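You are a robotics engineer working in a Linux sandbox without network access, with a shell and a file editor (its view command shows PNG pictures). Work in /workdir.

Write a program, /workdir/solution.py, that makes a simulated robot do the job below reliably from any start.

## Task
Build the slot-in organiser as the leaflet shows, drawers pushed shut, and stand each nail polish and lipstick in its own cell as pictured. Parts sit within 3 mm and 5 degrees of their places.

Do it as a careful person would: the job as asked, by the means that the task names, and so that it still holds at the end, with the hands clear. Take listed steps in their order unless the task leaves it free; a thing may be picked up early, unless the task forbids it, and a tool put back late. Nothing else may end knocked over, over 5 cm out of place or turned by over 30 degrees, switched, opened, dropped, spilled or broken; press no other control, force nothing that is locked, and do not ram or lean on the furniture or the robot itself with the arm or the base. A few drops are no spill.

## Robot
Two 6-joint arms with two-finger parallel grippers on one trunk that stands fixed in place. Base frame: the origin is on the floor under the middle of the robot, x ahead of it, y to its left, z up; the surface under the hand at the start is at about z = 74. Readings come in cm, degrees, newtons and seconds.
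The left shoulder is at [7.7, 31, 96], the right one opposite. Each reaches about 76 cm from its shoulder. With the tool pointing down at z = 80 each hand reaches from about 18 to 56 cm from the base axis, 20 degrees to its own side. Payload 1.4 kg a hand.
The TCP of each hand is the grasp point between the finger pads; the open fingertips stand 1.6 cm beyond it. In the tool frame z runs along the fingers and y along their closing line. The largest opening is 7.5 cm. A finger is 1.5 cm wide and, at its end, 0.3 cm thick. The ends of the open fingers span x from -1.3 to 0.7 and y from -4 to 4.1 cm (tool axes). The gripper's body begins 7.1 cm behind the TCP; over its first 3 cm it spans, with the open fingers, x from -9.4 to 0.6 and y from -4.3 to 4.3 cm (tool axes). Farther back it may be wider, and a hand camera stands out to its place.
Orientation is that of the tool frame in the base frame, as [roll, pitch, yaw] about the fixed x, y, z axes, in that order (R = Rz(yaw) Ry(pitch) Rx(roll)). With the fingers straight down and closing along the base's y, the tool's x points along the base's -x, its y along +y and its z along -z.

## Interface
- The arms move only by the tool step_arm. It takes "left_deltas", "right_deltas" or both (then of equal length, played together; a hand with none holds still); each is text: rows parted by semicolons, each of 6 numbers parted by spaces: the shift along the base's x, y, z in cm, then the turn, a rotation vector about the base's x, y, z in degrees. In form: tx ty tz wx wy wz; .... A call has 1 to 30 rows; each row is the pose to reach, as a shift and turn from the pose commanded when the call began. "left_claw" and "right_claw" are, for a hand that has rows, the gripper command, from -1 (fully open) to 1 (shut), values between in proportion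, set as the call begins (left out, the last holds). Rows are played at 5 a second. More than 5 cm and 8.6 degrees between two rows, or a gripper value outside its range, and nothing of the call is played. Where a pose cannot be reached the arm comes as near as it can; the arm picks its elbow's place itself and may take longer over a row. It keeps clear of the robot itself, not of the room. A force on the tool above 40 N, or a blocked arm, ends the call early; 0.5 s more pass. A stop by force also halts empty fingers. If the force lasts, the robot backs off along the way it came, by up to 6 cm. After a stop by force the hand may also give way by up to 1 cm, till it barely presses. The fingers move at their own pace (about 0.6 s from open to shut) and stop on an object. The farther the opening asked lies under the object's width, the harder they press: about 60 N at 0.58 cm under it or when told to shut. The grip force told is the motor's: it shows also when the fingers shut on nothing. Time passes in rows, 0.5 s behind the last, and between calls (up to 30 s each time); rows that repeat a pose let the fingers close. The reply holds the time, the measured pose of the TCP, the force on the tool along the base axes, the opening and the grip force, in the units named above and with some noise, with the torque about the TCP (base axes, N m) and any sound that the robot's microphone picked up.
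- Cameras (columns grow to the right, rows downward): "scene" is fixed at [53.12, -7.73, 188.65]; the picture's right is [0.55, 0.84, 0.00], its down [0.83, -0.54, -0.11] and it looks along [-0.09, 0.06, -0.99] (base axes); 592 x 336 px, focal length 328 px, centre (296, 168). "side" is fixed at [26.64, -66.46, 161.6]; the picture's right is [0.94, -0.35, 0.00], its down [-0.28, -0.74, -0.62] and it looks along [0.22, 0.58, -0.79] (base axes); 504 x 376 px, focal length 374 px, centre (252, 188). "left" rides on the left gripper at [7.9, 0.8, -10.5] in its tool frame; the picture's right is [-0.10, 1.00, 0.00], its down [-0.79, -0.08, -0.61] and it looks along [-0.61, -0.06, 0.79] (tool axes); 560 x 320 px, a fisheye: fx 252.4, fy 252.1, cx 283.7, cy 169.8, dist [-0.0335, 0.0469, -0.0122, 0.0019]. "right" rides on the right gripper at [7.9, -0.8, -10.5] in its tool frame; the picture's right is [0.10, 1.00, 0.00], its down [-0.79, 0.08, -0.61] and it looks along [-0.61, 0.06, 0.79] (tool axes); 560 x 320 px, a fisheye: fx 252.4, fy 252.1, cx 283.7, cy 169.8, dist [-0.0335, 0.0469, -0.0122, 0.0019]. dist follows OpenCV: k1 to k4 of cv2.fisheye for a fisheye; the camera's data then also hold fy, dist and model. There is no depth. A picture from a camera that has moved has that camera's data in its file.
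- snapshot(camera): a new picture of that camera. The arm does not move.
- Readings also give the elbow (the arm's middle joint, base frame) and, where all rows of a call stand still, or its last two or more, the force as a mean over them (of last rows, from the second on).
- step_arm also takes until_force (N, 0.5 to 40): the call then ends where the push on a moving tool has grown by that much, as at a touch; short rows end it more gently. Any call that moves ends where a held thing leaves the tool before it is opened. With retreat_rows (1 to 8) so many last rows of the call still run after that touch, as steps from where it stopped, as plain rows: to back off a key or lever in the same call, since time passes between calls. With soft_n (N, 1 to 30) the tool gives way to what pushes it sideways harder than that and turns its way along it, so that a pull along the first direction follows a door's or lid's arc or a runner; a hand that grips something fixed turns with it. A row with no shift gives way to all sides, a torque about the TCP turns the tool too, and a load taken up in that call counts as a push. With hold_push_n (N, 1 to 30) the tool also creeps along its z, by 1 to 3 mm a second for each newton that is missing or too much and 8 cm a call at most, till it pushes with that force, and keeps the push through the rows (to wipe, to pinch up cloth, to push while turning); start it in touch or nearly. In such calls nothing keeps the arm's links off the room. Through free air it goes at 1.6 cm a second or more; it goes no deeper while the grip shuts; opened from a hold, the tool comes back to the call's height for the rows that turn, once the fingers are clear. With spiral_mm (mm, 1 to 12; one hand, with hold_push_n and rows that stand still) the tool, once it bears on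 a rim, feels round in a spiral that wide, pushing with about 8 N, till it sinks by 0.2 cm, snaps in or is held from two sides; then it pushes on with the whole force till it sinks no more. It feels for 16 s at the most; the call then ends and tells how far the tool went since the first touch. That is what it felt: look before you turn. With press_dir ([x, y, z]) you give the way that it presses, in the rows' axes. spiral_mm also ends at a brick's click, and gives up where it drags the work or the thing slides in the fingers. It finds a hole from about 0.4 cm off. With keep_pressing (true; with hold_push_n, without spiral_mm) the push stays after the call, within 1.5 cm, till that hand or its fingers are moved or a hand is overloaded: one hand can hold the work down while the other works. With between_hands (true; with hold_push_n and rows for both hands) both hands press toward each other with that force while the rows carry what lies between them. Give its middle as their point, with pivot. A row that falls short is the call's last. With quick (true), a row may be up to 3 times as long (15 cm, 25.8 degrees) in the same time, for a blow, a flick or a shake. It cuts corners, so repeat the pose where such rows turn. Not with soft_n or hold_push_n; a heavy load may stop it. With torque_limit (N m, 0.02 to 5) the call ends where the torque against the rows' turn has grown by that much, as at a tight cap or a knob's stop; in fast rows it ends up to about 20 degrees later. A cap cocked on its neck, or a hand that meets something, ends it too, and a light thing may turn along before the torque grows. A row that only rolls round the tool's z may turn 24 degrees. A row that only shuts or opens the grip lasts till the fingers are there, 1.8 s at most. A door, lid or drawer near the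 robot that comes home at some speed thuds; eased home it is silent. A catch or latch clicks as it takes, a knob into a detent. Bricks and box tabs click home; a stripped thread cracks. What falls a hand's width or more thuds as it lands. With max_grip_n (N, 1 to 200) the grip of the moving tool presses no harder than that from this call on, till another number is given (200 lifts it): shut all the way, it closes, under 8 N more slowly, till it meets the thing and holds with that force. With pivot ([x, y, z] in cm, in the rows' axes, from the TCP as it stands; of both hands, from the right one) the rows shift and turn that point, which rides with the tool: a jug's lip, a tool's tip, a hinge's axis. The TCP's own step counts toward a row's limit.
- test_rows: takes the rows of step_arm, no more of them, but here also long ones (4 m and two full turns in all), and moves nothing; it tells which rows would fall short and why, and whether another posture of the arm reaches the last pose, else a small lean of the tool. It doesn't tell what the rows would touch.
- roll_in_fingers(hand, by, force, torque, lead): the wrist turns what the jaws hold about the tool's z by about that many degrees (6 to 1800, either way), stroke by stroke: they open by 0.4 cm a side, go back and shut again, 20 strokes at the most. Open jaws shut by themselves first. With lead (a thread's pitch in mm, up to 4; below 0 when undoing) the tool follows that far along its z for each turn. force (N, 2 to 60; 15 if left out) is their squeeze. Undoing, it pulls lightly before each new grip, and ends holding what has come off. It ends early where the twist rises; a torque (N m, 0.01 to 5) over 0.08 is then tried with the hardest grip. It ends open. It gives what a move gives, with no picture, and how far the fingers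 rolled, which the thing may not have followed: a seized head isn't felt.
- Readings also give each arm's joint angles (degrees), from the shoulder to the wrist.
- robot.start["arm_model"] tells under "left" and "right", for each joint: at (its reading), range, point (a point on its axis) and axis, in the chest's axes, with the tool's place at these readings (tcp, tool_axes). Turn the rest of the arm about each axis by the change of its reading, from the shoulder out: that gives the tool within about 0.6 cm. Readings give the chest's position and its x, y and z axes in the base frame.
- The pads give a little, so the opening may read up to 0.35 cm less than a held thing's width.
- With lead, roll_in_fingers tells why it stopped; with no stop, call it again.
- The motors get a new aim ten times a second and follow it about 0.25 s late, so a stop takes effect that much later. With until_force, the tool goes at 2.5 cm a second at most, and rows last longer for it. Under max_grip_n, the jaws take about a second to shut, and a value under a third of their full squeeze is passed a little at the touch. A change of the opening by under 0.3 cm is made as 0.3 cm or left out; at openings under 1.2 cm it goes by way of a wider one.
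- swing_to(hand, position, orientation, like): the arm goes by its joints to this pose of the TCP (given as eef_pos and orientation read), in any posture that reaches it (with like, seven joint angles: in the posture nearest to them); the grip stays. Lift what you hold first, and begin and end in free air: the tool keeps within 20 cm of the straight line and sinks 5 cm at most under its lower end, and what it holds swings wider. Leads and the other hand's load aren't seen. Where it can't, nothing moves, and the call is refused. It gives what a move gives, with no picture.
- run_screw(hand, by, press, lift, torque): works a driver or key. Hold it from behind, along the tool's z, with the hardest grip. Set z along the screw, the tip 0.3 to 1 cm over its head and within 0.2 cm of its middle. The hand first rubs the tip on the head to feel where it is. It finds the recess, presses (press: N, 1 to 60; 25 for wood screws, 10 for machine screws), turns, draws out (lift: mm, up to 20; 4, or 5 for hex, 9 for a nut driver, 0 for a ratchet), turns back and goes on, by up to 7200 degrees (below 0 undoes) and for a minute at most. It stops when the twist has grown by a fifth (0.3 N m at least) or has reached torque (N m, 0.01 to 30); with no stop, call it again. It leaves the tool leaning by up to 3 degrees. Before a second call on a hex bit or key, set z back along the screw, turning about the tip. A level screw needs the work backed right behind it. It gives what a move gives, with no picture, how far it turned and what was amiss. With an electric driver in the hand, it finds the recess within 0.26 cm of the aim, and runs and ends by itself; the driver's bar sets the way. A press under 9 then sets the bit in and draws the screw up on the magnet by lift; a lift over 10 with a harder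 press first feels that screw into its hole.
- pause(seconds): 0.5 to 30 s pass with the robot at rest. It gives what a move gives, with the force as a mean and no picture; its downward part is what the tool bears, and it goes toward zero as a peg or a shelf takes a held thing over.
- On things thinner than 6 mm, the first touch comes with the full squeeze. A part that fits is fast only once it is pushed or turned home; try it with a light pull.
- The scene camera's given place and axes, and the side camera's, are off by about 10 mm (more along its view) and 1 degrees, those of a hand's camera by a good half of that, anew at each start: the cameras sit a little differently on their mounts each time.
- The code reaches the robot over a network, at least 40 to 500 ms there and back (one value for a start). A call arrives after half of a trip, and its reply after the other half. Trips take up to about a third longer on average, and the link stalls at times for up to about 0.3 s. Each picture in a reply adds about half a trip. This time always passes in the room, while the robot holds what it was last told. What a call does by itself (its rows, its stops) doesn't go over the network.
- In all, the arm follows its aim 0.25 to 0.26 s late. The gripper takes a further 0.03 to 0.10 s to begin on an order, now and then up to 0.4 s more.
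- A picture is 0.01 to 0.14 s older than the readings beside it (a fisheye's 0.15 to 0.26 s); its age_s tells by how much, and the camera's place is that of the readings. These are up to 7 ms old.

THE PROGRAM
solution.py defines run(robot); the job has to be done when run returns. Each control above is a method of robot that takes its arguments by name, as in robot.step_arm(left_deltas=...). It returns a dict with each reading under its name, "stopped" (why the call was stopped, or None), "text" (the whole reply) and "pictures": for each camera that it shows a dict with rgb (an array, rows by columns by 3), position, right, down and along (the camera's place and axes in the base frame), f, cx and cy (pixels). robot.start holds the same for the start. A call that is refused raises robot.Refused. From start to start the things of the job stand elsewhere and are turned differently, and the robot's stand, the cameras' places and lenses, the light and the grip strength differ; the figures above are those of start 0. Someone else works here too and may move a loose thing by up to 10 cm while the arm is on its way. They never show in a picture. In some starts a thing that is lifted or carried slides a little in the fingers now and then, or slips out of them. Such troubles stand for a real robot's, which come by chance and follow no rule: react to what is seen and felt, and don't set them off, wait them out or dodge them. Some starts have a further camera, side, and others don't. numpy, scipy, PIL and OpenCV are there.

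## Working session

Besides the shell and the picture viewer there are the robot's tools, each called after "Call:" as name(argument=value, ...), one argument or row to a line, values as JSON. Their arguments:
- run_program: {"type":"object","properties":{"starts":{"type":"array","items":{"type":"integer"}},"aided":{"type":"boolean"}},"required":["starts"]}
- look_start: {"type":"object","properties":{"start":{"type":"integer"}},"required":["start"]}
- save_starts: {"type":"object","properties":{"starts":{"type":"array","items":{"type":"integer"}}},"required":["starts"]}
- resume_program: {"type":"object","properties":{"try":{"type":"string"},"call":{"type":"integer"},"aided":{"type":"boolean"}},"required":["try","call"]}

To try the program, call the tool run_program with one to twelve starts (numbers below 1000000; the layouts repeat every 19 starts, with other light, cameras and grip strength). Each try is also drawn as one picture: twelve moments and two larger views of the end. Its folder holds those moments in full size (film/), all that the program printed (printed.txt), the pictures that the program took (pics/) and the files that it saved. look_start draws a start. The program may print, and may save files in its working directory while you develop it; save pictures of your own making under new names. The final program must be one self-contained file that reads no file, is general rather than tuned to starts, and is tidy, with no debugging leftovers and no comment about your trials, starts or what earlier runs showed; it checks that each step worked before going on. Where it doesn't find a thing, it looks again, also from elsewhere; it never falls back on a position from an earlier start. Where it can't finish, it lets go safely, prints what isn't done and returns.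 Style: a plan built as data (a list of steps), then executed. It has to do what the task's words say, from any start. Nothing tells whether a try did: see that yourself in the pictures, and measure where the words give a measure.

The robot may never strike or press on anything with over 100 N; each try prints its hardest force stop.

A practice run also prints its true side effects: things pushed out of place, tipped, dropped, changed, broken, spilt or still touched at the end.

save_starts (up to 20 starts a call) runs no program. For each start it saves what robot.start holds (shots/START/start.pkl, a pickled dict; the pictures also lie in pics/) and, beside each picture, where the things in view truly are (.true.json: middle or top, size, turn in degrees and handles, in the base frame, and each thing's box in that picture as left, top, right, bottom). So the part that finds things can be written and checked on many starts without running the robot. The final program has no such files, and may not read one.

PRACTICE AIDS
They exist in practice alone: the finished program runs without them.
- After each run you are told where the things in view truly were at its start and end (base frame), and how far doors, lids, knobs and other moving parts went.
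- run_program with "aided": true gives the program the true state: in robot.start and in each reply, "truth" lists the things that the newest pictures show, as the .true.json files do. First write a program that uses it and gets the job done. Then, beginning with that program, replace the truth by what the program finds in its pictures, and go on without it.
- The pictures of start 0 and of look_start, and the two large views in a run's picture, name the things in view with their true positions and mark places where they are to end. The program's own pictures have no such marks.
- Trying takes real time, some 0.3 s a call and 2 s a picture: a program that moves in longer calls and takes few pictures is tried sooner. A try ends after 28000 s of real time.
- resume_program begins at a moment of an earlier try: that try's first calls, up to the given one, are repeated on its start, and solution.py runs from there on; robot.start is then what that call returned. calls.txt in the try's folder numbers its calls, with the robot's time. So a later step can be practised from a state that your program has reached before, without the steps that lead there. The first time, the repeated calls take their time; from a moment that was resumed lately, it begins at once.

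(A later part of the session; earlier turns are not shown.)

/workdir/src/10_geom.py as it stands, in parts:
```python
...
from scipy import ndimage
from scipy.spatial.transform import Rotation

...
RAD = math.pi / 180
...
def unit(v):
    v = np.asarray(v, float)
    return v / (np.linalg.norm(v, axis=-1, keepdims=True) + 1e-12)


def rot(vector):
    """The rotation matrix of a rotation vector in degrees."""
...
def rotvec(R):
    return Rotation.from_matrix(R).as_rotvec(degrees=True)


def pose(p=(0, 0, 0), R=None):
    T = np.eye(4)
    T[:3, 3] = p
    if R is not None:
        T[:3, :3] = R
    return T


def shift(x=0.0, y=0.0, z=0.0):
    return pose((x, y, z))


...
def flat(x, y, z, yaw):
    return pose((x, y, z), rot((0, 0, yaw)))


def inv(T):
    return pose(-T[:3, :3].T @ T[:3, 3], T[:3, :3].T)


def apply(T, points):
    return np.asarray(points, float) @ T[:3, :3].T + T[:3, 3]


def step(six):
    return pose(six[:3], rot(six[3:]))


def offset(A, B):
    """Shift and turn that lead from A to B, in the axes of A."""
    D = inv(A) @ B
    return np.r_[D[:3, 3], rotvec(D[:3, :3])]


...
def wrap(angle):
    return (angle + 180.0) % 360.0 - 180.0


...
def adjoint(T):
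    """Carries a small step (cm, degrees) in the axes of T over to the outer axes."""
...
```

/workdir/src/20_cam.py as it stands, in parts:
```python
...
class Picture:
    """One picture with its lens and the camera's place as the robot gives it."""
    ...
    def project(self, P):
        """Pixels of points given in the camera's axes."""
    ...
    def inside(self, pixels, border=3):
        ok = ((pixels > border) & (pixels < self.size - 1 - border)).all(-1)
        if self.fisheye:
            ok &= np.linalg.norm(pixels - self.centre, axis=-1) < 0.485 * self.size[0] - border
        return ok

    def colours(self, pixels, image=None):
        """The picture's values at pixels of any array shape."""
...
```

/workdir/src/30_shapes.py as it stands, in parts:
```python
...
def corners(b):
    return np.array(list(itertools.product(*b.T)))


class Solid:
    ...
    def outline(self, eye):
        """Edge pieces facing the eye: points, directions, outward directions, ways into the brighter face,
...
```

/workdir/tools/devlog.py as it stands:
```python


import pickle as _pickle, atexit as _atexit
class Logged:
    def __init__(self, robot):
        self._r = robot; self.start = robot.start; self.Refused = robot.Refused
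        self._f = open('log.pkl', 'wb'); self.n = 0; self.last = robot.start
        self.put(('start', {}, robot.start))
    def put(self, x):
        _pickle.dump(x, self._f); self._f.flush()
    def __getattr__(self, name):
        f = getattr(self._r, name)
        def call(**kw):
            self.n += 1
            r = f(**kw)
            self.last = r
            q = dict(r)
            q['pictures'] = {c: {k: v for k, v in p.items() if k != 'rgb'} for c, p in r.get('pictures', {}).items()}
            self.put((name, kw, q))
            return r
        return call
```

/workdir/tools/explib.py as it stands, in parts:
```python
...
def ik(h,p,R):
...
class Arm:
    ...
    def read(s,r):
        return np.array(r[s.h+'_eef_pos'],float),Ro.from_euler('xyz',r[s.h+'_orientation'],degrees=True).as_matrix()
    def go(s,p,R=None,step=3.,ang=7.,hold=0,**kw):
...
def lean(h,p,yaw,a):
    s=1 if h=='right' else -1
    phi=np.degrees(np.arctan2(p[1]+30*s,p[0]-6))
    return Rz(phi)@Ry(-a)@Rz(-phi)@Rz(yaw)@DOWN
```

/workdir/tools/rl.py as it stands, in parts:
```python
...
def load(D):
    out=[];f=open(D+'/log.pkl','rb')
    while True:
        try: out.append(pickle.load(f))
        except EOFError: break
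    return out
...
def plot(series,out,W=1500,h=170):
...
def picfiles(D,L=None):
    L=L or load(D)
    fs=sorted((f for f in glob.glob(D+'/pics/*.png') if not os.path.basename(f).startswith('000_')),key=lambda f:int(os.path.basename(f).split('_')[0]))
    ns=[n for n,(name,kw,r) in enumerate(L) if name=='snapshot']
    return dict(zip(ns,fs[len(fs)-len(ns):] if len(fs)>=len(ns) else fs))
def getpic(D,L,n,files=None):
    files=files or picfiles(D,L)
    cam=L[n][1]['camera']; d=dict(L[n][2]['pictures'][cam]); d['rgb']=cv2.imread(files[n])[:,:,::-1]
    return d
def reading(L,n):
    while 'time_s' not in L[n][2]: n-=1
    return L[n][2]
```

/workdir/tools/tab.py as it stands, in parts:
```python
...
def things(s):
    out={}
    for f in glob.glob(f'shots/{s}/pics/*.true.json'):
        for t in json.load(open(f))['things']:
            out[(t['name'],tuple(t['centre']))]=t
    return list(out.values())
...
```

View /workdir/v/a.png

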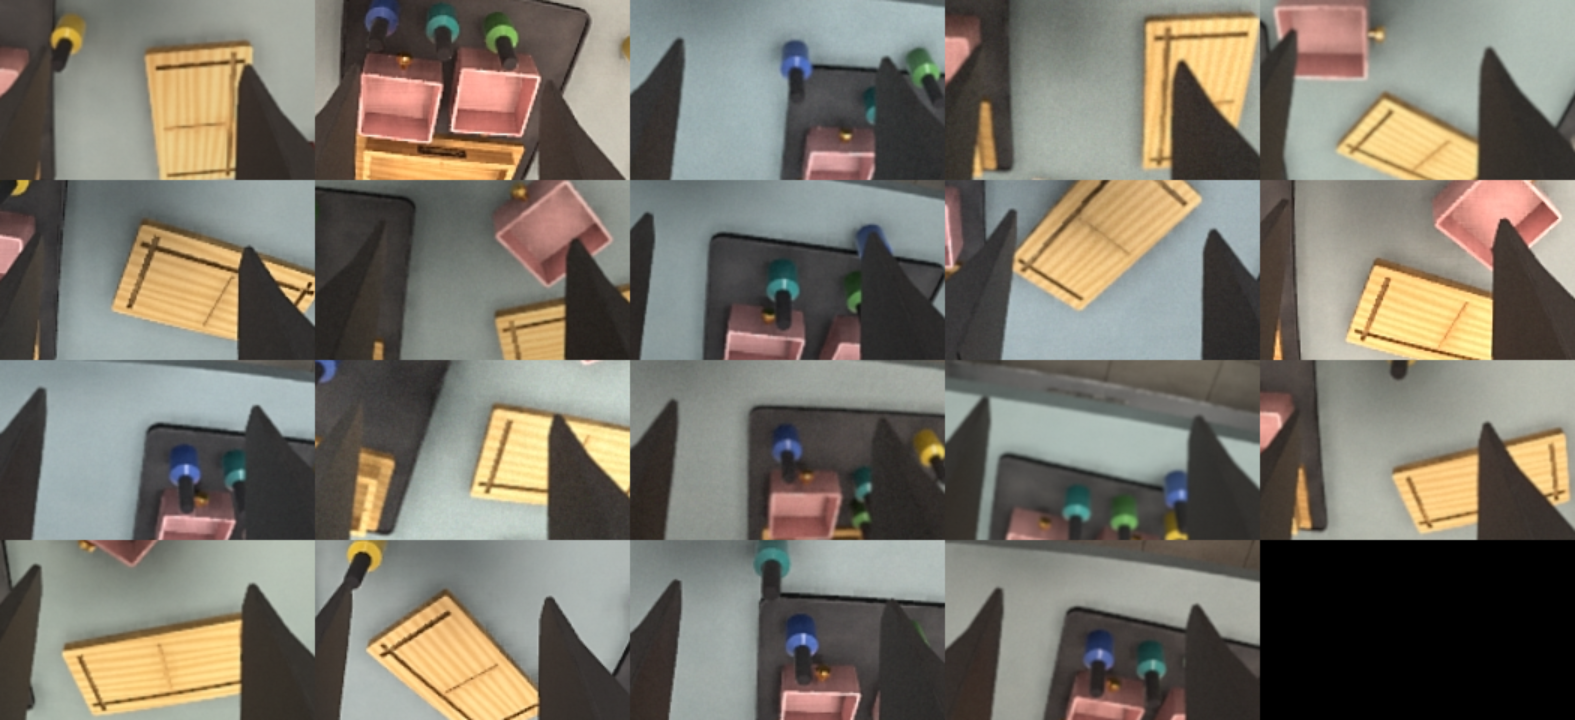

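```bash
cd /workdir; cat > tools/g3.py <<'E'
import cv2,numpy as np,glob,sys,pickle,json
sys.path.insert(0,'tools')
for f in ('10_geom','20_cam'): exec(open(f'/workdir/src/{f}.py').read())
np.set_printoptions(precision=2,suppress=True,linewidth=170)
for f in sorted(glob.glob('runs/004_start0/pics/*right.png'))[::2]:
    im=cv2.imread(f)[:,:,::-1].astype(float); c=im[235:250,155:175].mean((0,1)); print(f[-13:],c,c/c[1],im.mean((0,1)))
for s in range(19):
    d=pickle.load(open(f'shots/{s}/start.pkl','rb')); o=[]
    for h in ('left','right'):
        im=d['pictures'][h]['rgb'].astype(float); c=np.median(im[305:318,240:330].reshape(-1,3),0); o+=[c/c[1],c[1]]
    pic=Picture(d['pictures']['scene']); T=json.load(open(f'shots/{s}/pics/000_scene.true.json'))['things']
    b=[t for t in T if t['name']=='back panel'][0]['centre']
    P=np.array([[b[0]+x,b[1]-y,74] for x in (4,5,6) for y in range(15,40,2)])
    c=np.median(pic.colours(pic.project(apply(inv(pic.T),P))),0)
    print(s,*o,'scene table',c,c/c[1])
E
python3 tools/g3.py
```

```text
000_right.png [60.79 55.53 51.4 ] [1.09 1.   0.93] [128.9  120.78 109.79]
006_right.png [41.39 36.12 30.29] [1.15 1.   0.84] [157.62 144.73 131.13]
010_right.png [39.93 35.99 30.91] [1.11 1.   0.86] [161.83 147.53 133.54]
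015_right.png [44.95 39.14 32.42] [1.15 1.   0.83] [165.82 151.27 135.22]
021_right.png [55.28 50.06 44.54] [1.1  1.   0.89] [141.56 129.42 110.16]
026_right.png [58.74 53.53 49.31] [1.1  1.   0.92] [122.4 115.2 102.4]
034_right.png [50.33 46.   41.92] [1.09 1.   0.91] [123.97 108.87  95.08]
038_right.png [54.11 49.25 45.26] [1.1  1.   0.92] [119.2  107.92  96.25]
0 [1.07 1.   0.95] 60.0 [1.09 1.   0.91] 43.0 scene table [186.56 196.16 191.  ] [0.95 1.   0.97]
1 [1.07 1.   0.9 ] 41.0 [1.17 1.   0.89] 47.0 scene table [166.38 169.31 158.14] [0.98 1.   0.93]
2 [1. 1. 1.] 27.0 [1.   1.   0.98] 49.0 scene table [190.02 207.71 204.84] [0.91 1.   0.99]
3 [1.1 1.  0.9] 42.0 [1.1  1.   0.93] 41.0 scene table [150.47 158.33 149.3 ] [0.95 1.   0.94]
4 [1.08 1.   0.92] 164.5 [1.08 1.   0.94] 36.0 scene table [175.69 195.82 189.12] [0.9  1.   0.97]
5 [0.93 1.   0.99] 129.0 [1.05 1.   0.97] 40.0 scene table [165.   178.95 179.38] [0.92 1.   1.  ]
6 [1.02 1.   0.95] 40.0 [1.08 1.   0.92] 37.0 scene table [181.81 191.06 180.94] [0.95 1.   0.95]
7 [1.02 1.   0.97] 62.0 [0.91 1.   1.01] 146.0 scene table [130.81 140.   139.39] [0.93 1.   1.  ]
8 [1.   1.   0.95] 65.0 [1.04 1.   1.02] 56.0 scene table [149.33 162.79 164.49] [0.92 1.   1.01]
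9 [1.07 1.   0.94] 140.0 [1.16 1.   0.9 ] 49.0 scene table [165.12 170.25 163.95] [0.97 1.   0.96]
10 [1.05 1.   0.98] 55.0 [1.02 1.   1.  ] 50.0 scene table [144.47 163.97 165.86] [0.88 1.   1.01]
11 [1.09 1.   0.94] 82.0 [1.06 1.   0.96] 68.0 scene table [149.3  173.31 176.31] [0.86 1.   1.02]
12 [1.07 1.   0.96] 68.0 [1.09 1.   0.91] 33.0 scene table [176.85 187.72 181.93] [0.94 1.   0.97]
13 [1.09 1.   0.93] 74.0 [1.03 1.   0.94] 36.0 scene table [135.99 141.31 136.11] [0.96 1.   0.96]
14 [1.04 1.   0.94] 39.5 [1.13 1.   0.9 ] 52.0 scene table [175.01 185.85 178.48] [0.94 1.   0.96]
15 [1.1  1.   0.93] 40.0 [1.07 1.   0.88] 42.0 scene table [160.84 153.74 140.02] [1.05 1.   0.91]
16 [1.06 1.   1.  ] 50.0 [1.06 1.   0.96] 50.0 scene table [206.69 213.9  206.77] [0.97 1.   0.97]
17 [1.12 1.   0.95] 59.0 [1.07 1.   0.96] 46.0 scene table [160.   173.5  166.41] [0.92 1.   0.96]
18 [1.05 1.   0.94] 66.0 [1.13 1.   0.91] 46.0 scene table [160.52 165.46 156.01] [0.97 1.   0.94]
```

```bash
cd /workdir; sed -i 's/^from scipy.spatial.transform import Rotation/from scipy.spatial import ConvexHull, cKDTree\nfrom scipy.spatial.transform import Rotation/' src/10_geom.py
cat > src/35_gripper.py <<'E'
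class Convex:
    """A convex lump that hides what lies behind it."""

    def __init__(self, points, margin=0.0):
        planes = np.unique(ConvexHull(points).equations.round(5), axis=0)
        self.normals, self.limits = planes[:, :3], margin - planes[:, 3]

    def hides(self, eye, points):
        slope, room = (points - eye) @ self.normals.T, self.limits - self.normals @ eye
        share = room / np.where(np.abs(slope) < 1e-9, 1e-9, slope)
        enter = np.where(slope < 0, share, -np.inf).max(1)
        leave = np.where(slope >= 0, share, np.inf).min(1)
        return (enter < leave) & (enter < 1) & (leave > 0)


# A finger in the tool's axes, y measured from its inner face: (x from, x to, thickness, z) from the tip back.
FINGER = [(-0.6, 0.6, 0.28, 1.55), (-1.4, 0.6, 0.75, -1.2), (-3.2, 0.6, 2.5, -5.3), (-3.8, 0.6, 2.5, -7.1)]


class Gripper:
    """A gripper at one opening, as far as it hides things."""

    def __init__(self, opening, margin=0.15):
        self.lumps = []
        for side in (-1, 1):
            rings = [[(x, side * (opening / 2 + y), z) for x in (x0, x1) for y in (0, thick)] for x0, x1, thick, z in FINGER]
            self.lumps += [Convex(rings[0] + rings[1], margin), Convex(sum(rings[1:], []), margin)]
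        self.lumps.append(Convex(corners(box(-9.4, 0.6, -4.6, 4.6, -16, -6.2)), margin))

    def hides(self, eye, points):
        return np.any([lump.hides(eye, points) for lump in self.lumps], 0)


E
cat > src/40_fit.py <<'E'
# ----------------------------------------------------------------------------------------------
# Fitting shapes to the edges in pictures
# ----------------------------------------------------------------------------------------------


def ramp(value, low, high):
    return np.clip((value - low) / (high - low), 0, 1)


def likeness(material, rgb):
    """How much each colour looks like the material, from 0 to 1."""
    r, g, b = rgb[..., 0], rgb[..., 1], rgb[..., 2]
    top, low = rgb.max(-1) + 1, rgb.min(-1) + 1
    if material == "wood":
        return ramp((r - b) / top, 0.17, 0.3) * ramp((g - b) / (np.abs(r - b) + 1), 0.25, 0.38) * ramp(r, 40, 70)
    if material == "white":
        return ramp(low / top, 0.66, 0.8) * ramp(top, 65, 105) * ramp(r / (g + 1), 0.93, 0.97)
    if material == "pink":
        return ramp((r - g) / top, 0.06, 0.14) * ramp((g - b) / (np.abs(r - b) + 1), 0.45, 0.3) * ramp(r, 60, 90)
    if material == "dark":
        return ramp(top, 125, 85) * ramp(top - low, 45, 25)
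    hue = np.degrees(np.arctan2(math.sqrt(3) * (g - b), 2 * r - g - b))
    return ramp(1 - low / top, 0.2, 0.35) * ramp(np.abs(wrap(hue - material)), 26, 14) * ramp(top, 25, 45)


# The colour mix that is higher on a part than beside it.
CONTRAST = {"wood": (1, 0.15, -1), "pink": (1, -0.6, 0), "dark": (-0.4, -0.4, -0.4)}


class Node:
    """A pose that a fit may change."""

    def __init__(self, T):
        self.T = np.array(T, float)


class Body:
    """A shape or a picture that rides on a node."""

    def __init__(self, what, node, at=None):
        self.what, self.node, self.at = what, node, np.eye(4) if at is None else at

    @property
    def T(self):
        return self.node.T @ self.at


class Edges:
    """The visible edge pieces of one body in one view, and how well the picture fits beside each."""

    FINE = 0.5

    def __init__(self, view, body, screens):
        self.view, self.body = view, body
        picture, to_camera = view.what, inv(view.T) @ body.T
        p, t, out, inward, crease = body.what.outline(inv(to_camera)[:3, 3])
        P = apply(to_camera, p)
        pixels = picture.project(P)
        keep = picture.inside(pixels, 5) & (P[:, 2] > 1)
        world = apply(body.T, p + 0.02 * out)
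        for screen in screens:
            if keep.any():
                back = inv(screen.T)
                keep[keep] = ~screen.what.hides(apply(back, view.T[:3, 3]), apply(back, world[keep]))
        p, t, inward, crease, P, pixels = (a[keep] for a in (p, t, inward, crease, P, pixels))
        slope = np.stack([(picture.project(P + d) - pixels) / 1e-3 for d in 1e-3 * np.eye(3)], -1)
        run = np.einsum("nij,nj->ni", slope, t @ to_camera[:3, :3].T)
        normal = unit(run[:, ::-1] * (1, -1))
        normal *= np.where(np.einsum("ni,nij,nj->n", normal, slope, inward @ to_camera[:3, :3].T) > 0, -1, 1)[:, None]
        weight = np.minimum(1, np.linalg.norm(run, axis=1) / 16) * self._clear(p, t, pixels, normal)
        keep = np.diff(np.floor(np.cumsum(np.minimum(1, 2 * weight))), prepend=0) > 0
        self.p, self.crease, self.pixels, self.normal = p[keep], crease[keep], pixels[keep], normal[keep]
        self.weight = np.maximum(weight[keep], 0.5)
        self.slope = np.einsum("ni,nij->nj", self.normal, slope[keep])

    @staticmethod
    def _clear(p, t, pixels, normal):
        """Low for pieces that another edge runs close beside."""
        clear = np.ones(len(p))
        if len(p) > 1:
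            i, j = cKDTree(pixels).query_pairs(5.0, output_type="ndarray").T
            gap = np.abs(((pixels[j] - pixels[i]) * normal[i]).sum(1))
            other = np.linalg.norm(np.cross(p[j] - p[i], t[i]), axis=1) > 0.15
            beside = other & (np.abs((normal[i] * normal[j]).sum(1)) > 0.9)
            for k in (i, j):
                np.minimum.at(clear, k[beside], 0.15 + 0.85 * ramp(gap[beside], 2.0, 3.5))
        return clear

    def search(self, radius):
        """Scores every place along each piece's normal."""
        picture, material = self.view.what, self.body.what.material
        self.places = np.arange(-radius - 3, radius + 3.01, self.FINE)
        line = self.pixels[:, None] + self.places[:, None] * self.normal[:, None]
        side = 1.3 * self.normal[:, None, ::-1] * (1, -1)
        colours = sum(picture.colours(line + k * side) for k in (-1, 0, 1)) / 3
        change = ndimage.gaussian_filter1d(colours, 0.6 / self.FINE, axis=1, order=1, mode="nearest") / self.FINE
        self.strength = np.linalg.norm(change, axis=-1) / math.sqrt(3)
        own = np.roll(likeness(material, colours), round(2 / self.FINE), axis=1)
        falls = -change.mean(-1) / (self.strength + 1)
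        if material in CONTRAST:
            outer = -(change @ CONTRAST[material]) / (self.strength + 1)
            falls = np.where(self.crease[:, None], falls, outer + 0.2)
        else:
            falls = np.where(self.crease[:, None], falls, 1)
        gate = (0.1 + 0.9 * own) * (0.05 + 0.95 * ramp(falls, 0.0, 0.3)) * picture.inside(line)
        crest = self.strength / (ndimage.maximum_filter1d(self.strength, round(3 / self.FINE) + 1, axis=1) + 1e-6)
        self.score = gate * crest**4 * self.strength**2 / (self.strength**2 + 20)

    def nearest(self, width):
        """For each piece the best edge near it: its distance in pixels and its score."""
        s = self.strength
        peak = (s[:, 1:-1] >= s[:, :-2]) & (s[:, 1:-1] > s[:, 2:])
        nearness = 1 / (1 + (self.places[1:-1] / width) ** 2)
        k = np.argmax(peak * self.score[:, 1:-1] * nearness, axis=1) + 1
        rows = np.arange(len(k))
        a, b, c = s[rows, k - 1], s[rows, k], s[rows, k + 1]
        between = np.clip(0.5 * (a - c) / np.minimum(a - 2 * b + c, -1e-6), -1, 1)
        return self.places[k] + between * self.FINE, self.score[rows, k] * peak[rows, k - 1]

    def jacobian(self, slots):
        """How far each piece moves along its normal for steps of the free nodes."""
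        J = np.zeros((len(self.p), 6 * len(slots)))
        world, pull = apply(self.body.T, self.p), self.slope @ self.view.T[:3, :3].T
        for node, sign in ((self.body.node, 1), (self.view.node, -1)):
            if node in slots:
                local, along = apply(inv(node.T), world), pull @ node.T[:3, :3]
                J[:, slots[node]] += sign * np.c_[along, np.cross(local, along) * RAD]
        return J


class Fit:
    """Finds the poses of free nodes from the edges of bodies in views and from ties between nodes."""

    def __init__(self):
        self.slots, self.ties, self.sights, self.edges = {}, [], [], []
        self.random = np.random.default_rng(0)

    def tie(self, node, to, at, spread, pivot=None):
        """Frees a node: it lies near `at` on the node `to` (None for the room), by `spread` in the axes of `pivot`."""
        self.slots.setdefault(node, slice(6 * len(self.slots), 6 * len(self.slots) + 6))
        self.ties.append((node, to, at, np.asarray(spread, float), np.eye(4) if pivot is None else pivot))

    def see(self, view, bodies, screens=()):
        self.sights += [(view, body, list(bodies) + list(screens)) for body in bodies]

    def _prior(self):
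        A, r = np.zeros((6 * len(self.ties), 6 * len(self.slots))), np.zeros(6 * len(self.ties))
        for index, (node, to, at, spread, pivot) in enumerate(self.ties):
            rows, home = slice(6 * index, 6 * index + 6), (at if to is None else to.T @ at) @ pivot
            r[rows] = -offset(home, node.T @ pivot) / spread
            A[rows, self.slots[node]] = adjoint(inv(pivot)) / spread[:, None]
            if to in self.slots:
                A[rows, self.slots[to]] -= adjoint(inv(home) @ to.T) / spread[:, None]
        return A.T @ A, A.T @ r

    def _move(self, x):
        for node, slot in self.slots.items():
            node.T = node.T @ step(x[slot])

    def _look(self, radius):
        self.edges = [e for e in (Edges(*sight) for sight in self.sights) if len(e.p)]
        for e in self.edges:
            e.search(radius)
        return bool(self.edges)

    def sweep(self, radius=24, tries=1200):
        """Tries many poses within the ties and moves to the one that lays most pieces on edges."""
        if not self._look(radius):
            return self
        H, g = self._prior()
        J = np.vstack([e.jacobian(self.slots) for e in self.edges])
        score = np.vstack([e.score * e.weight[:, None] for e in self.edges])
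        some = np.linspace(0, len(J) - 1, min(len(J), 220)).astype(int)
        J, score = J[some], score[some] * 100 / len(some)
        root, home = np.linalg.cholesky(np.linalg.inv(H)), np.linalg.solve(H, g)
        reach, axes = np.linalg.svd(J @ root, full_matrices=False)[1:]
        root = root @ axes[reach > 0.3 * math.sqrt(len(J))].T
        if not root.shape[1]:
            return self
        moves, rest = J @ root / Edges.FINE, J @ home / Edges.FINE + (score.shape[1] - 1) / 2
        rows = np.arange(len(J))
        crowd = self.random.normal(size=(2 * tries, root.shape[1]))
        crowd[0] = np.linalg.lstsq(J @ root, -J @ home, rcond=None)[0]
        shape = np.linalg.cholesky(np.linalg.inv(moves.T @ moves * Edges.FINE**2 / len(J) + np.eye(root.shape[1]) * 4))
        for blur in (4.0, 3.0, 2.2, 1.6, 1.2, 0.9, 0.7):
            bell = np.exp(-0.5 * (np.arange(-24, 25) * Edges.FINE / blur) ** 2)
            wide = ndimage.grey_dilation(np.log(score + 1e-3), structure=np.log(bell + 1e-9)[None], mode="nearest")
            wide = np.exp(wide)
            wide[:, [0, -1]] = 0
            at = np.clip(np.rint(crowd @ moves.T + rest).astype(int), 0, wide.shape[1] - 1)
            merit = wide[rows, at].sum(1) - 0.4 * (crowd**2).sum(1)
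            best = crowd[np.argsort(-merit)[:tries // 30]]
            jitter = self.random.normal(size=(tries, root.shape[1])) @ shape.T
            crowd = np.vstack([best, np.repeat(best, 30, 0) + jitter * blur * self.random.uniform(0.1, 0.7, (tries, 1))])
        self._move(home + root @ best[0])
        return self

    def refine(self, widths=(2.0, 1.2, 0.8, 0.6)):
        """Draws the pieces onto the edges next to them."""
        for width in widths:
            H, g = self._prior()
            self.covariance = np.linalg.inv(H)
            if not self._look(max(3, round(2.5 * width))):
                break
            J = np.vstack([e.jacobian(self.slots) for e in self.edges])
            d, score = np.hstack([e.nearest(width) for e in self.edges])
            weight, x = score * np.concatenate([e.weight for e in self.edges]), np.zeros(len(g))
            for _ in range(6):
                w = weight / (1 + ((d - J @ x) / width) ** 2) ** 2
                self.covariance = np.linalg.inv(H + J.T @ (J * w[:, None]))
                x = self.covariance @ (g + J.T @ (w * d))
            self._move(x)
        return self

    def support(self, body=None, view=None):
        """The share of a body's visible pieces that lie on an edge, and their number."""
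        hits = count = 0.0
        for e in self.edges:
            if body in (None, e.body) and view in (None, e.view):
                d, score = e.nearest(0.8)
                hits += (e.weight * ramp(score, 0.1, 0.4) * ramp(np.abs(d), 1.4, 0.7)).sum()
                count += e.weight.sum()
        return hits / max(count, 1e-6), count

    def doubt(self, node):
        """The spread that is left in a node's pose, in its own axes."""
        return np.sqrt(np.diag(self.covariance)[self.slots[node]])


E
cat > tools/core.py <<'E'
import sys,pickle,glob,time; sys.path.insert(0,'/workdir/tools')
for _f in sorted(glob.glob('/workdir/src/*.py')): exec(compile(open(_f).read(),_f,'exec'))
from rl import *
np.set_printoptions(precision=3,suppress=True,linewidth=170)
def toolT(r,h): return pose(r[h+'_eef_pos'],Rotation.from_euler('xyz',r[h+'_orientation'],degrees=True).as_matrix())
def overlay(fit,view,sc=3,rot180=True,crop=None):
    im=cv2.resize(np.clip(view.what.rgb,0,255).astype(np.uint8)[:,:,::-1],None,fx=sc,fy=sc,interpolation=cv2.INTER_CUBIC)
    pts=[]
    for e in fit.edges:
        if e.view is not view: continue
        d,s=e.nearest(0.8); px=view.what.project(apply(inv(view.T)@e.body.T,e.p)); pts.append(px)
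        for q,dd,ss in zip(px,d,s):
            ok=abs(dd)<1 and ss>.2
            cv2.circle(im,tuple(np.rint(((q+.5)*sc-.5)*16).astype(int).tolist()),20 if sc<4 else 28,(0,200,0) if ok else (0,0,255),-1,cv2.LINE_AA,4)
    if crop and pts:
        P=np.vstack(pts); lo=np.maximum(P.min(0)-crop,0)*sc; hi=(P.max(0)+crop)*sc
        im=im[int(lo[1]):int(hi[1]),int(lo[0]):int(hi[0])]
    return im[::-1,::-1].copy() if rot180 else im
def sheet(ims,cols,out='v/a.png'):
    H=max(i.shape[0] for i in ims);W=max(i.shape[1] for i in ims)
    ims=[np.pad(i,((0,H-i.shape[0]),(0,W-i.shape[1]),(0,0))) for i in ims]
    while len(ims)%cols: ims.append(ims[0]*0)
    cv2.imwrite(out,np.vstack([np.hstack(ims[i:i+cols]) for i in range(0,len(ims),cols)]))
E
cat > tools/t1.py <<'E'
from core import *
D='runs/005_start0'; L=load(D); F=picfiles(D,L)
M0={'right':pose((7.922,-.784,-10.56),rot((-30.556,-27.709,81.082))),'left':pose((7.914,.766,-10.535),rot((-28.428,-31.378,91.752)))}
res=[];ims=[]
for n in F:
    if n<32 or n>190: continue
    h=L[n][1]['camera']; pic=Picture(getpic(D,L,n,F)); pic.rgb/= np.array([1.06,1,.95],np.float32)
    read=pic.T@inv(M0[h])
    t0=time.time()
    hand=Node(read); mount=shift(0,-.22,.25)@M0[h] if h=='right' else M0[h]
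    view=Body(pic,hand,mount); base=Body(BASE,Node(flat(51.7,-5.2,74,14)))
    fit=Fit(); fit.tie(hand,None,read,[.6,.6,.6,3,3,3]); fit.see(view,[base],[Body(Gripper(7.5,.2 if h=='right' else .6),hand)])
    fit.sweep(30).sweep(12).refine()
    e=np.r_[hand.T[:3,3]-read[:3,3],rotvec(hand.T[:3,:3]@read[:3,:3].T)]
    res.append(np.r_[e,read[:3,3],h=='right'])
    if len(res)%6==1: print(n,h,e,np.array(fit.support()),fit.doubt(hand),'%.2f s'%(time.time()-t0))
    if n in (33,60,140,189) or len(res) in (1,20,35,45): ims.append(overlay(fit,view,3,crop=15))
sheet(ims[:4],2)
res=np.array(res); np.save('v/res.npy',res)
r=res[res[:,-1]==1]
plot([(f'e{j}',[r[:,j]-r[:,j].mean()]) for j in range(6)],'v/b.png',W=900,h=110)
print(r[:,:6].std(0), res[res[:,-1]==0][:,:6].std(0))
E
python3 tools/t1.py
```

```text
33 right [ 0.362 -0.758 -0.238 -0.719  0.744  1.851] [  0.904 377.21 ] [0.02  0.036 0.012 0.186 0.165 0.096] 0.15 s
52 right [ 0.286 -0.517 -0.212 -0.652  0.692  2.187] [  0.859 409.714] [0.018 0.038 0.012 0.192 0.154 0.087] 0.11 s
71 right [ 0.409 -0.775 -0.249 -0.697  0.747  1.838] [  0.923 362.072] [0.019 0.033 0.012 0.18  0.159 0.095] 0.13 s
90 right [ 0.208 -0.47  -0.272 -0.783  0.728  2.247] [  0.846 408.769] [0.02  0.046 0.013 0.219 0.166 0.092] 0.11 s
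109 right [ 0.225 -0.592 -0.247 -0.563  0.819  2.018] [  0.852 442.581] [0.012 0.035 0.012 0.183 0.138 0.079] 0.12 s
129 right [ 0.221 -0.56  -0.27  -0.826  0.756  2.124] [  0.865 400.661] [0.018 0.037 0.011 0.191 0.158 0.092] 0.11 s
148 left [-0.435  0.567  0.145  2.072  0.926 -1.537] [  0.965 268.804] [0.085 0.19  0.07  0.461 0.288 0.221] 0.11 s
167 left [-0.452  0.709  0.104  1.892  1.457 -1.504] [  0.968 263.763] [0.096 0.203 0.073 0.478 0.289 0.208] 0.12 s
186 left [-0.314  0.687  0.076  2.011  0.815 -1.32 ] [  0.938 258.716] [0.076 0.221 0.075 0.556 0.29  0.24 ] 0.11 s
[0.101 0.103 0.079 0.23  0.121 0.211] [0.08  0.107 0.103 0.119 0.246 0.212]
```

View /workdir/v/a.png

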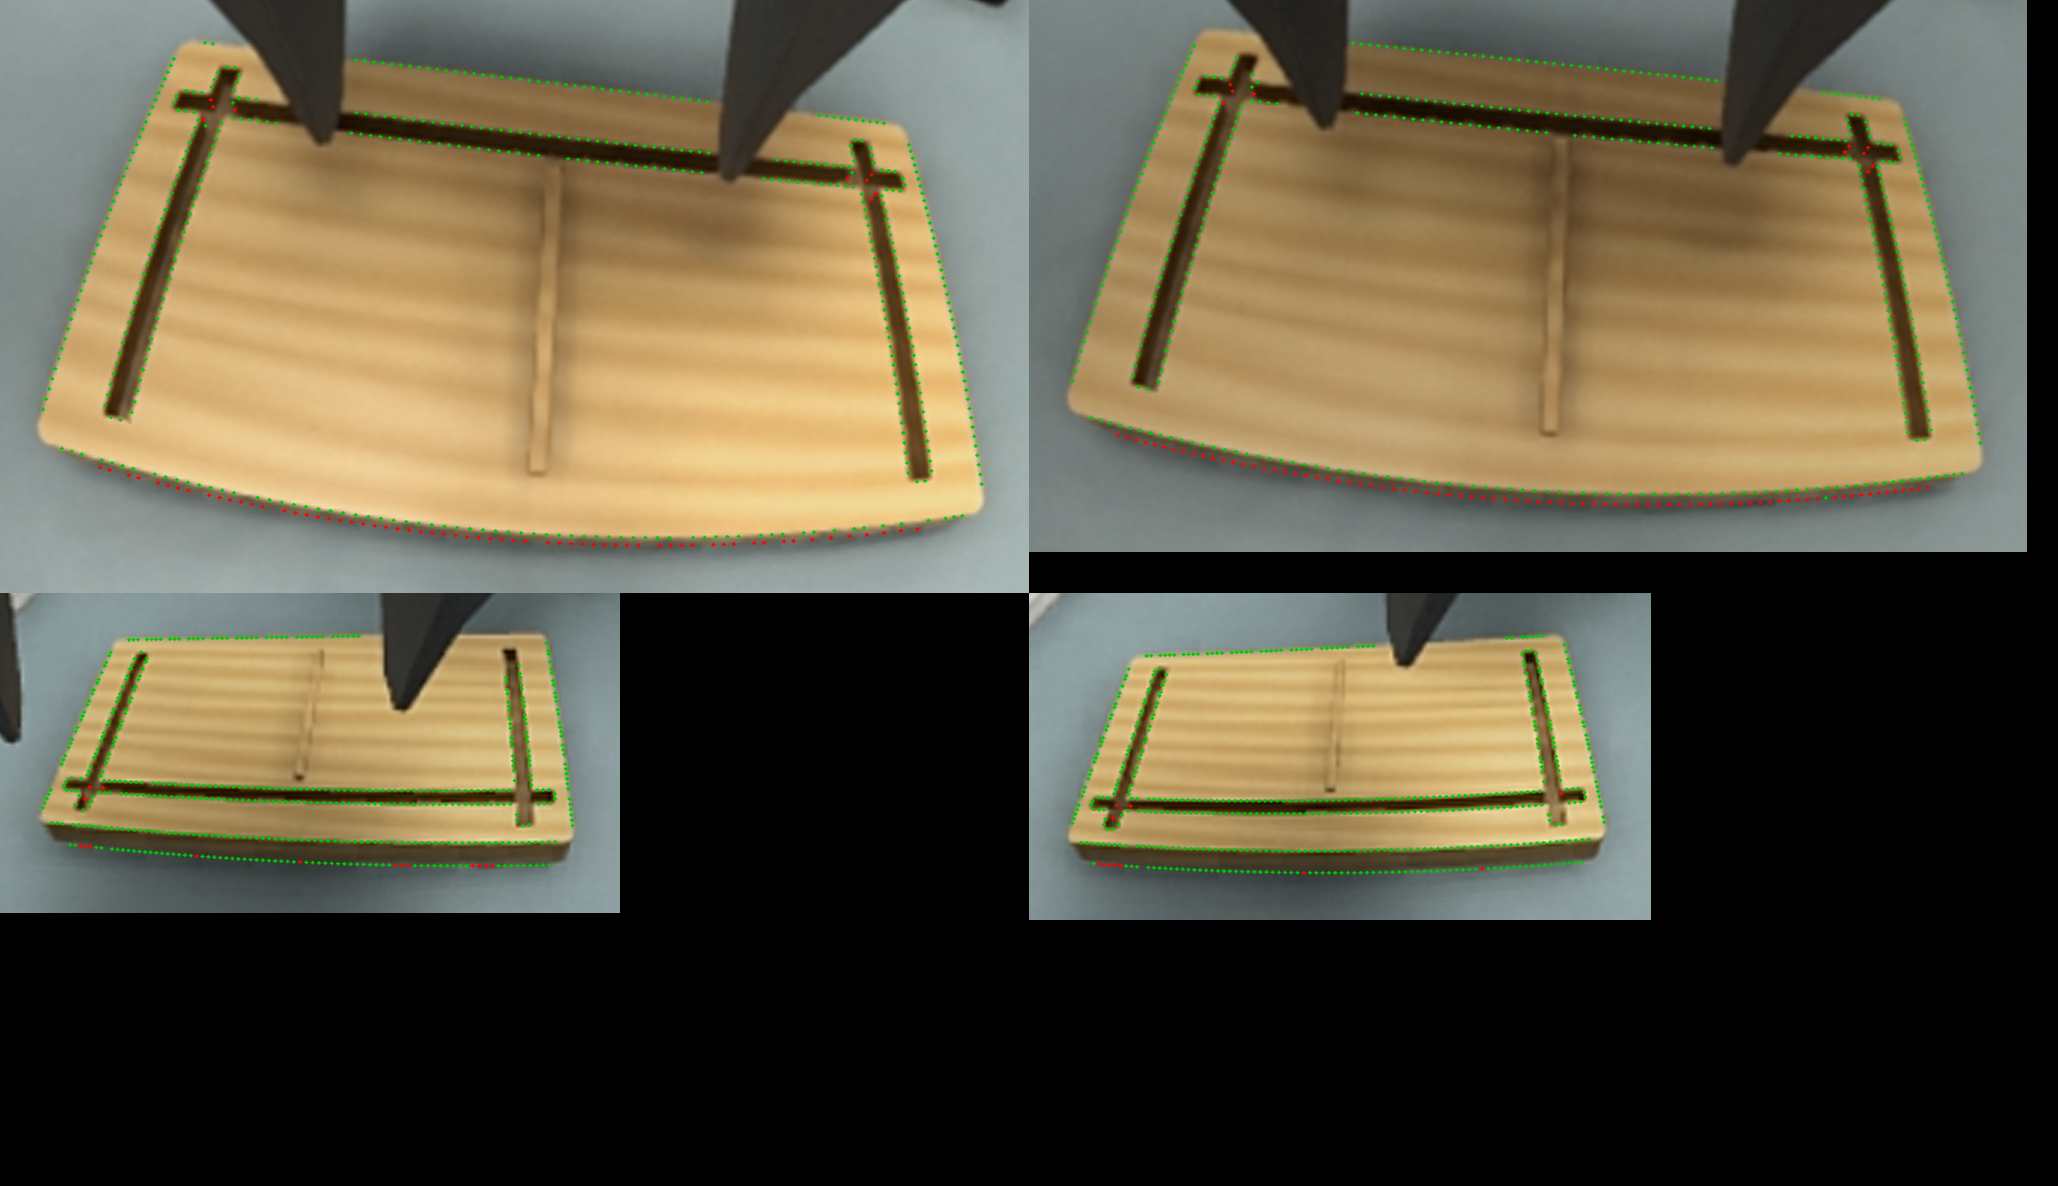

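```bash
cd /workdir; cat > tools/t2.py <<'E'
from core import *
import explib
D='runs/005_start0'; L=load(D); F=picfiles(D,L)
M0={'right':pose((7.922,-.784,-10.56),rot((-30.556,-27.709,81.082))),'left':pose((7.914,.766,-10.535),rot((-28.428,-31.378,91.752)))}
A=[];B=[];W=[]
for n in F:
    h=L[n][1]['camera']
    if n<32 or n>190 or h!='right': continue
    pic=Picture(getpic(D,L,n,F)); pic.rgb/= np.array([1.06,1,.95],np.float32)
    read=pic.T@inv(M0[h])
    hand=Node(read); mount=shift(0,-.22,.25)@M0[h] if h=='right' else M0[h]
    view=Body(pic,hand,mount); base=Body(BASE,Node(flat(51.7,-5.2,74,14)))
    fit=Fit(); fit.tie(hand,None,read,[.6,.6,.6,3,3,3]); fit.see(view,[base],[Body(Gripper(7.5,.2 if h=='right' else .6),hand)])
    fit.sweep(30).sweep(12).refine()
    A.append(explib.ik(h,read[:3,3],read[:3,:3])); B.append(explib.ik(h,hand.T[:3,3],hand.T[:3,:3]))
A=np.array(A);B=np.array(B); print((B-A).mean(0),(B-A).std(0))
plot([(f'q{j}',[A[:,j]-A[:,j].mean(),(B-A)[:,j]-(B-A)[:,j].mean()]) for j in range(6)],'v/a.png',W=1100,h=150)
E
python3 tools/t2.py
```

```text
[-0.75  0.7  -0.75  1.08 -0.21 -2.78] [0.17 0.16 0.35 0.28 0.14 0.19]
```

View /workdir/v/a.png

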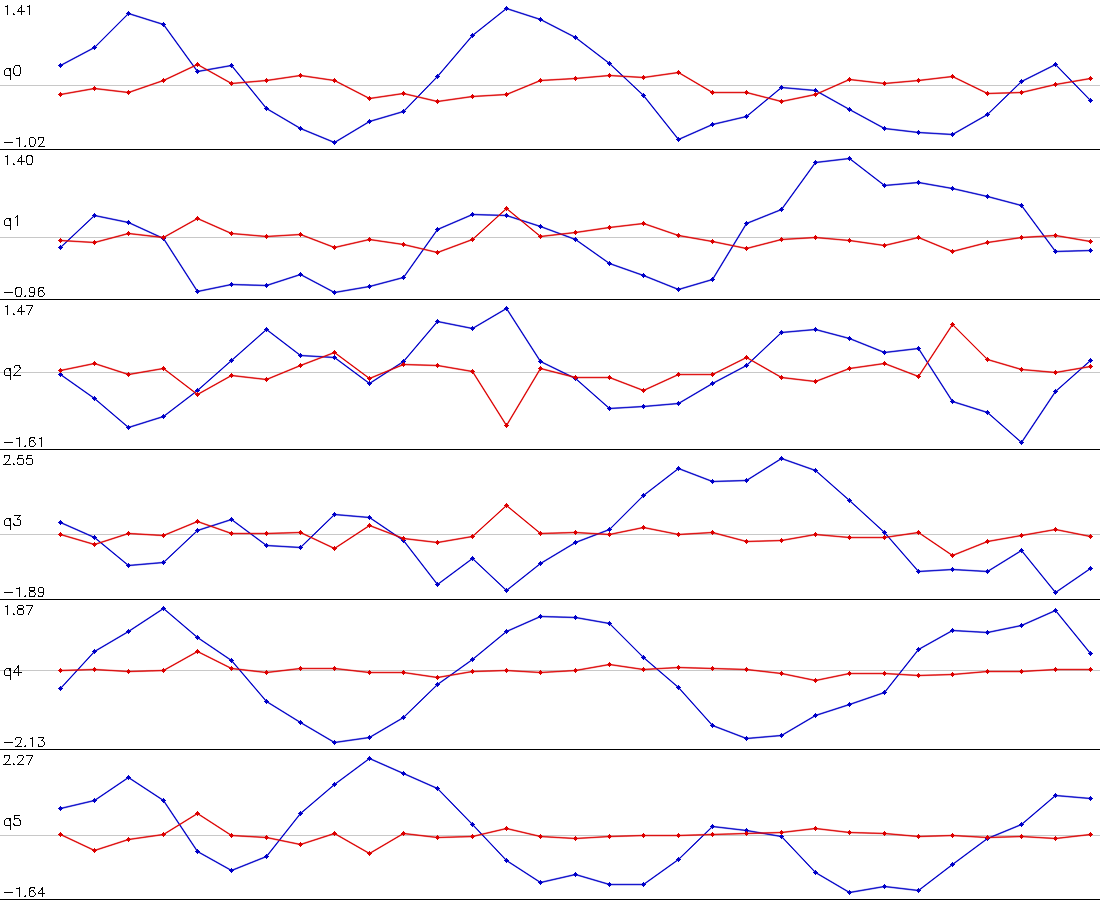

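```bash
cd /workdir; cat tools/explib.py tools/devlog.py > solution.py; cat >> solution.py <<'E'
def run(robot):
    robot=Logged(robot)
    R=Arm(robot,'right')
    R.go([42,-8,90],lean('right',[48,-8,90],60,10))
    p=np.array([48.5,-5.,81]); R.go(p,lean('right',p,100,8))
    def rows(rs): 
        robot.step_arm(right_deltas=';'.join(' '.join('%.4f'%x for x in q) for q in rs))
    def see(): robot.snapshot(camera='right')
    for i in range(5): see(); robot.pause(seconds=0.5)
    for i in range(2): see(); robot.pause(seconds=4)
    for i in range(3): see(); rows([np.zeros(6)]*3)
    for ax,st in ((0,.05),(1,.05),(2,.12)):
        for sg in (1,-1):
            for i in range(10):
                d=np.zeros(6); d[ax]=sg*st; rows([d]); robot.pause(seconds=0.5); see()
    rng=np.random.default_rng(1)
    for k in range(12):
        d=np.r_[rng.normal(size=3)*.3,rng.normal(size=3)*.5]
        rs=[]
        for i in range(12):
            a=(1-i/12)*(1 if (i//2)%2 else -1)
            rs.append(d+a*np.array([.35,.35,.7,.8,.8,.8])*(1 if k<6 else .5))
        rows(rs+[d]); robot.pause(seconds=0.5); see()
E
cat > tools/t3.py <<'E'
from core import *
import explib
D=sys.argv[1]; L=load(D); F=picfiles(D,L); h='right'
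M0={'right':pose((7.922,-.784,-10.56),rot((-30.556,-27.709,81.082)))}
C=toolT(L[0][2],h); rows=[]
for n,(name,kw,r) in enumerate(L):
    if name=='step_arm':
        d=np.array(kw[h+'_deltas'].split(';')[-1].split(),float); C=pose(C[:3,3]+d[:3],rot(d[3:])@C[:3,:3]); mid=toolT(r,h)
    if name!='snapshot': continue
    pic=Picture(getpic(D,L,n,F)); pic.rgb/= np.array([1.06,1,.95],np.float32)
    read=pic.T@inv(M0[h]); rd=toolT(reading(L,n),h)
    hand=Node(read); mount=shift(0,-.22,.25)@M0[h]
    b=[t for t in r['truth'] if 'base' in t['name']][0]
    view=Body(pic,hand,mount); base=Body(BASE,Node(flat(*b['centre'][:2],74,b['yaw'])))
    fit=Fit(); fit.tie(hand,None,read,[.6,.6,.6,3,3,3]); fit.see(view,[base],[Body(Gripper(7.5,.2),hand)])
    fit.sweep(30).sweep(12).refine()
    if not rows: C0=C; E=hand.T@inv(rd)
    f=lambda T:np.r_[T[:3,3]-C0[:3,3],rotvec(T[:3,:3]@C0[:3,:3].T)]
    rows.append([f(C),f(rd),f(inv(E)@hand.T),f(mid)])
rows=np.array(rows); np.save('v/rows.npy',rows)
plot([(f'x{j}',[rows[:,0,j],rows[:,1,j],rows[:,2,j],rows[:,3,j]]) for j in range(6)],'v/a.png',W=1700,h=200)
E
```

```text
(no output)
```

Call:
run_program(
  starts=[0],
  aided=true,
)

```text
start 0: the program ran to its end; ended at 190 s after 238 calls; force stops 0; side effects: none; picture: runs/006_start0/film.png
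truly, at the start (base frame, cm): organiser base middle [51.7, -5.2, 75.0], turned 14.0 degrees; back panel middle [63.7, 26.5, 77.5], turned -90.0 degrees; side panel middle [59.3, 32.8, 77.5], turned -90.0 degrees; side panel middle [59.3, 20.2, 77.5], turned -90.0 degrees; small drawer middle [47.7, -30.5, 76.7], turned -90.0 degrees; small drawer middle [47.7, -42.5, 76.7], turned -90.0 degrees; top deck middle [60.5, -36.5, 76.2], turned -90.0 degrees; long divider middle [54.9, 26.5, 76.0], turned -90.0 degrees; short divider middle [50.7, 32.5, 76.0], turned -90.0 degrees; short divider middle [50.7, 20.5, 76.0], turned -90.0 degrees; short divider middle [46.5, 26.5, 76.0], turned -90.0 degrees; teal nail polish middle [33.6, -36.9, 78.0], turned 130.0 degrees; yellow nail polish middle [41.2, -21.6, 78.0], turned -24.0 degrees; blue nail polish middle [33.9, -42.9, 78.0], turned -93.0 degrees; green nail polish middle [39.7, -37.6, 78.5], turned -81.0 degrees; red lipstick middle [55.0, 12.0, 77.7], turned 39.0 degrees
truly, at the end (base frame, cm): organiser base middle [51.7, -5.2, 75.0], turned 14.0 degrees; back panel middle [63.7, 26.5, 77.5], turned -90.0 degrees; side panel middle [59.3, 32.8, 77.5], turned -90.0 degrees; side panel middle [59.3, 20.2, 77.5], turned -90.0 degrees; small drawer middle [47.7, -30.5, 76.7], turned -90.0 degrees; small drawer middle [47.7, -42.5, 76.7], turned -90.0 degrees; top deck middle [60.5, -36.5, 76.2], turned -90.0 degrees; long divider middle [54.9, 26.5, 76.0], turned -90.0 degrees; short divider middle [50.7, 32.5, 76.0], turned -90.0 degrees; short divider middle [50.7, 20.5, 76.0], turned -90.0 degrees; short divider middle [46.5, 26.5, 76.0], turned -90.0 degrees; teal nail polish middle [33.6, -36.9,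 78.0], turned 130.0 degrees; yellow nail polish middle [41.2, -21.6, 78.0], turned -24.0 degrees; blue nail polish middle [33.9, -42.9, 78.0], turned -93.0 degrees; green nail polish middle [39.7, -37.6, 78.5], turned -81.0 degrees; red lipstick middle [55.0, 12.0, 77.7], turned 39.0 degrees
right t 2.4 cmd [42. -8. 90.] err [-0.01 -0.13  0.18] [-0.21  0.11 -0.4 ] F [-2.7, -3.2, -1.7] w 7.49 None
right t 4.1 cmd [48.5 -5.  81. ] err [ 0.   -0.02  0.23] [-0.11  0.08 -0.38] F [-3.2, -2.5, -0.4] w 7.49 None
```

```bash
cd /workdir; python3 tools/t3.py $(ls -d runs/* | tail -1)
```

```text
(no output)
```

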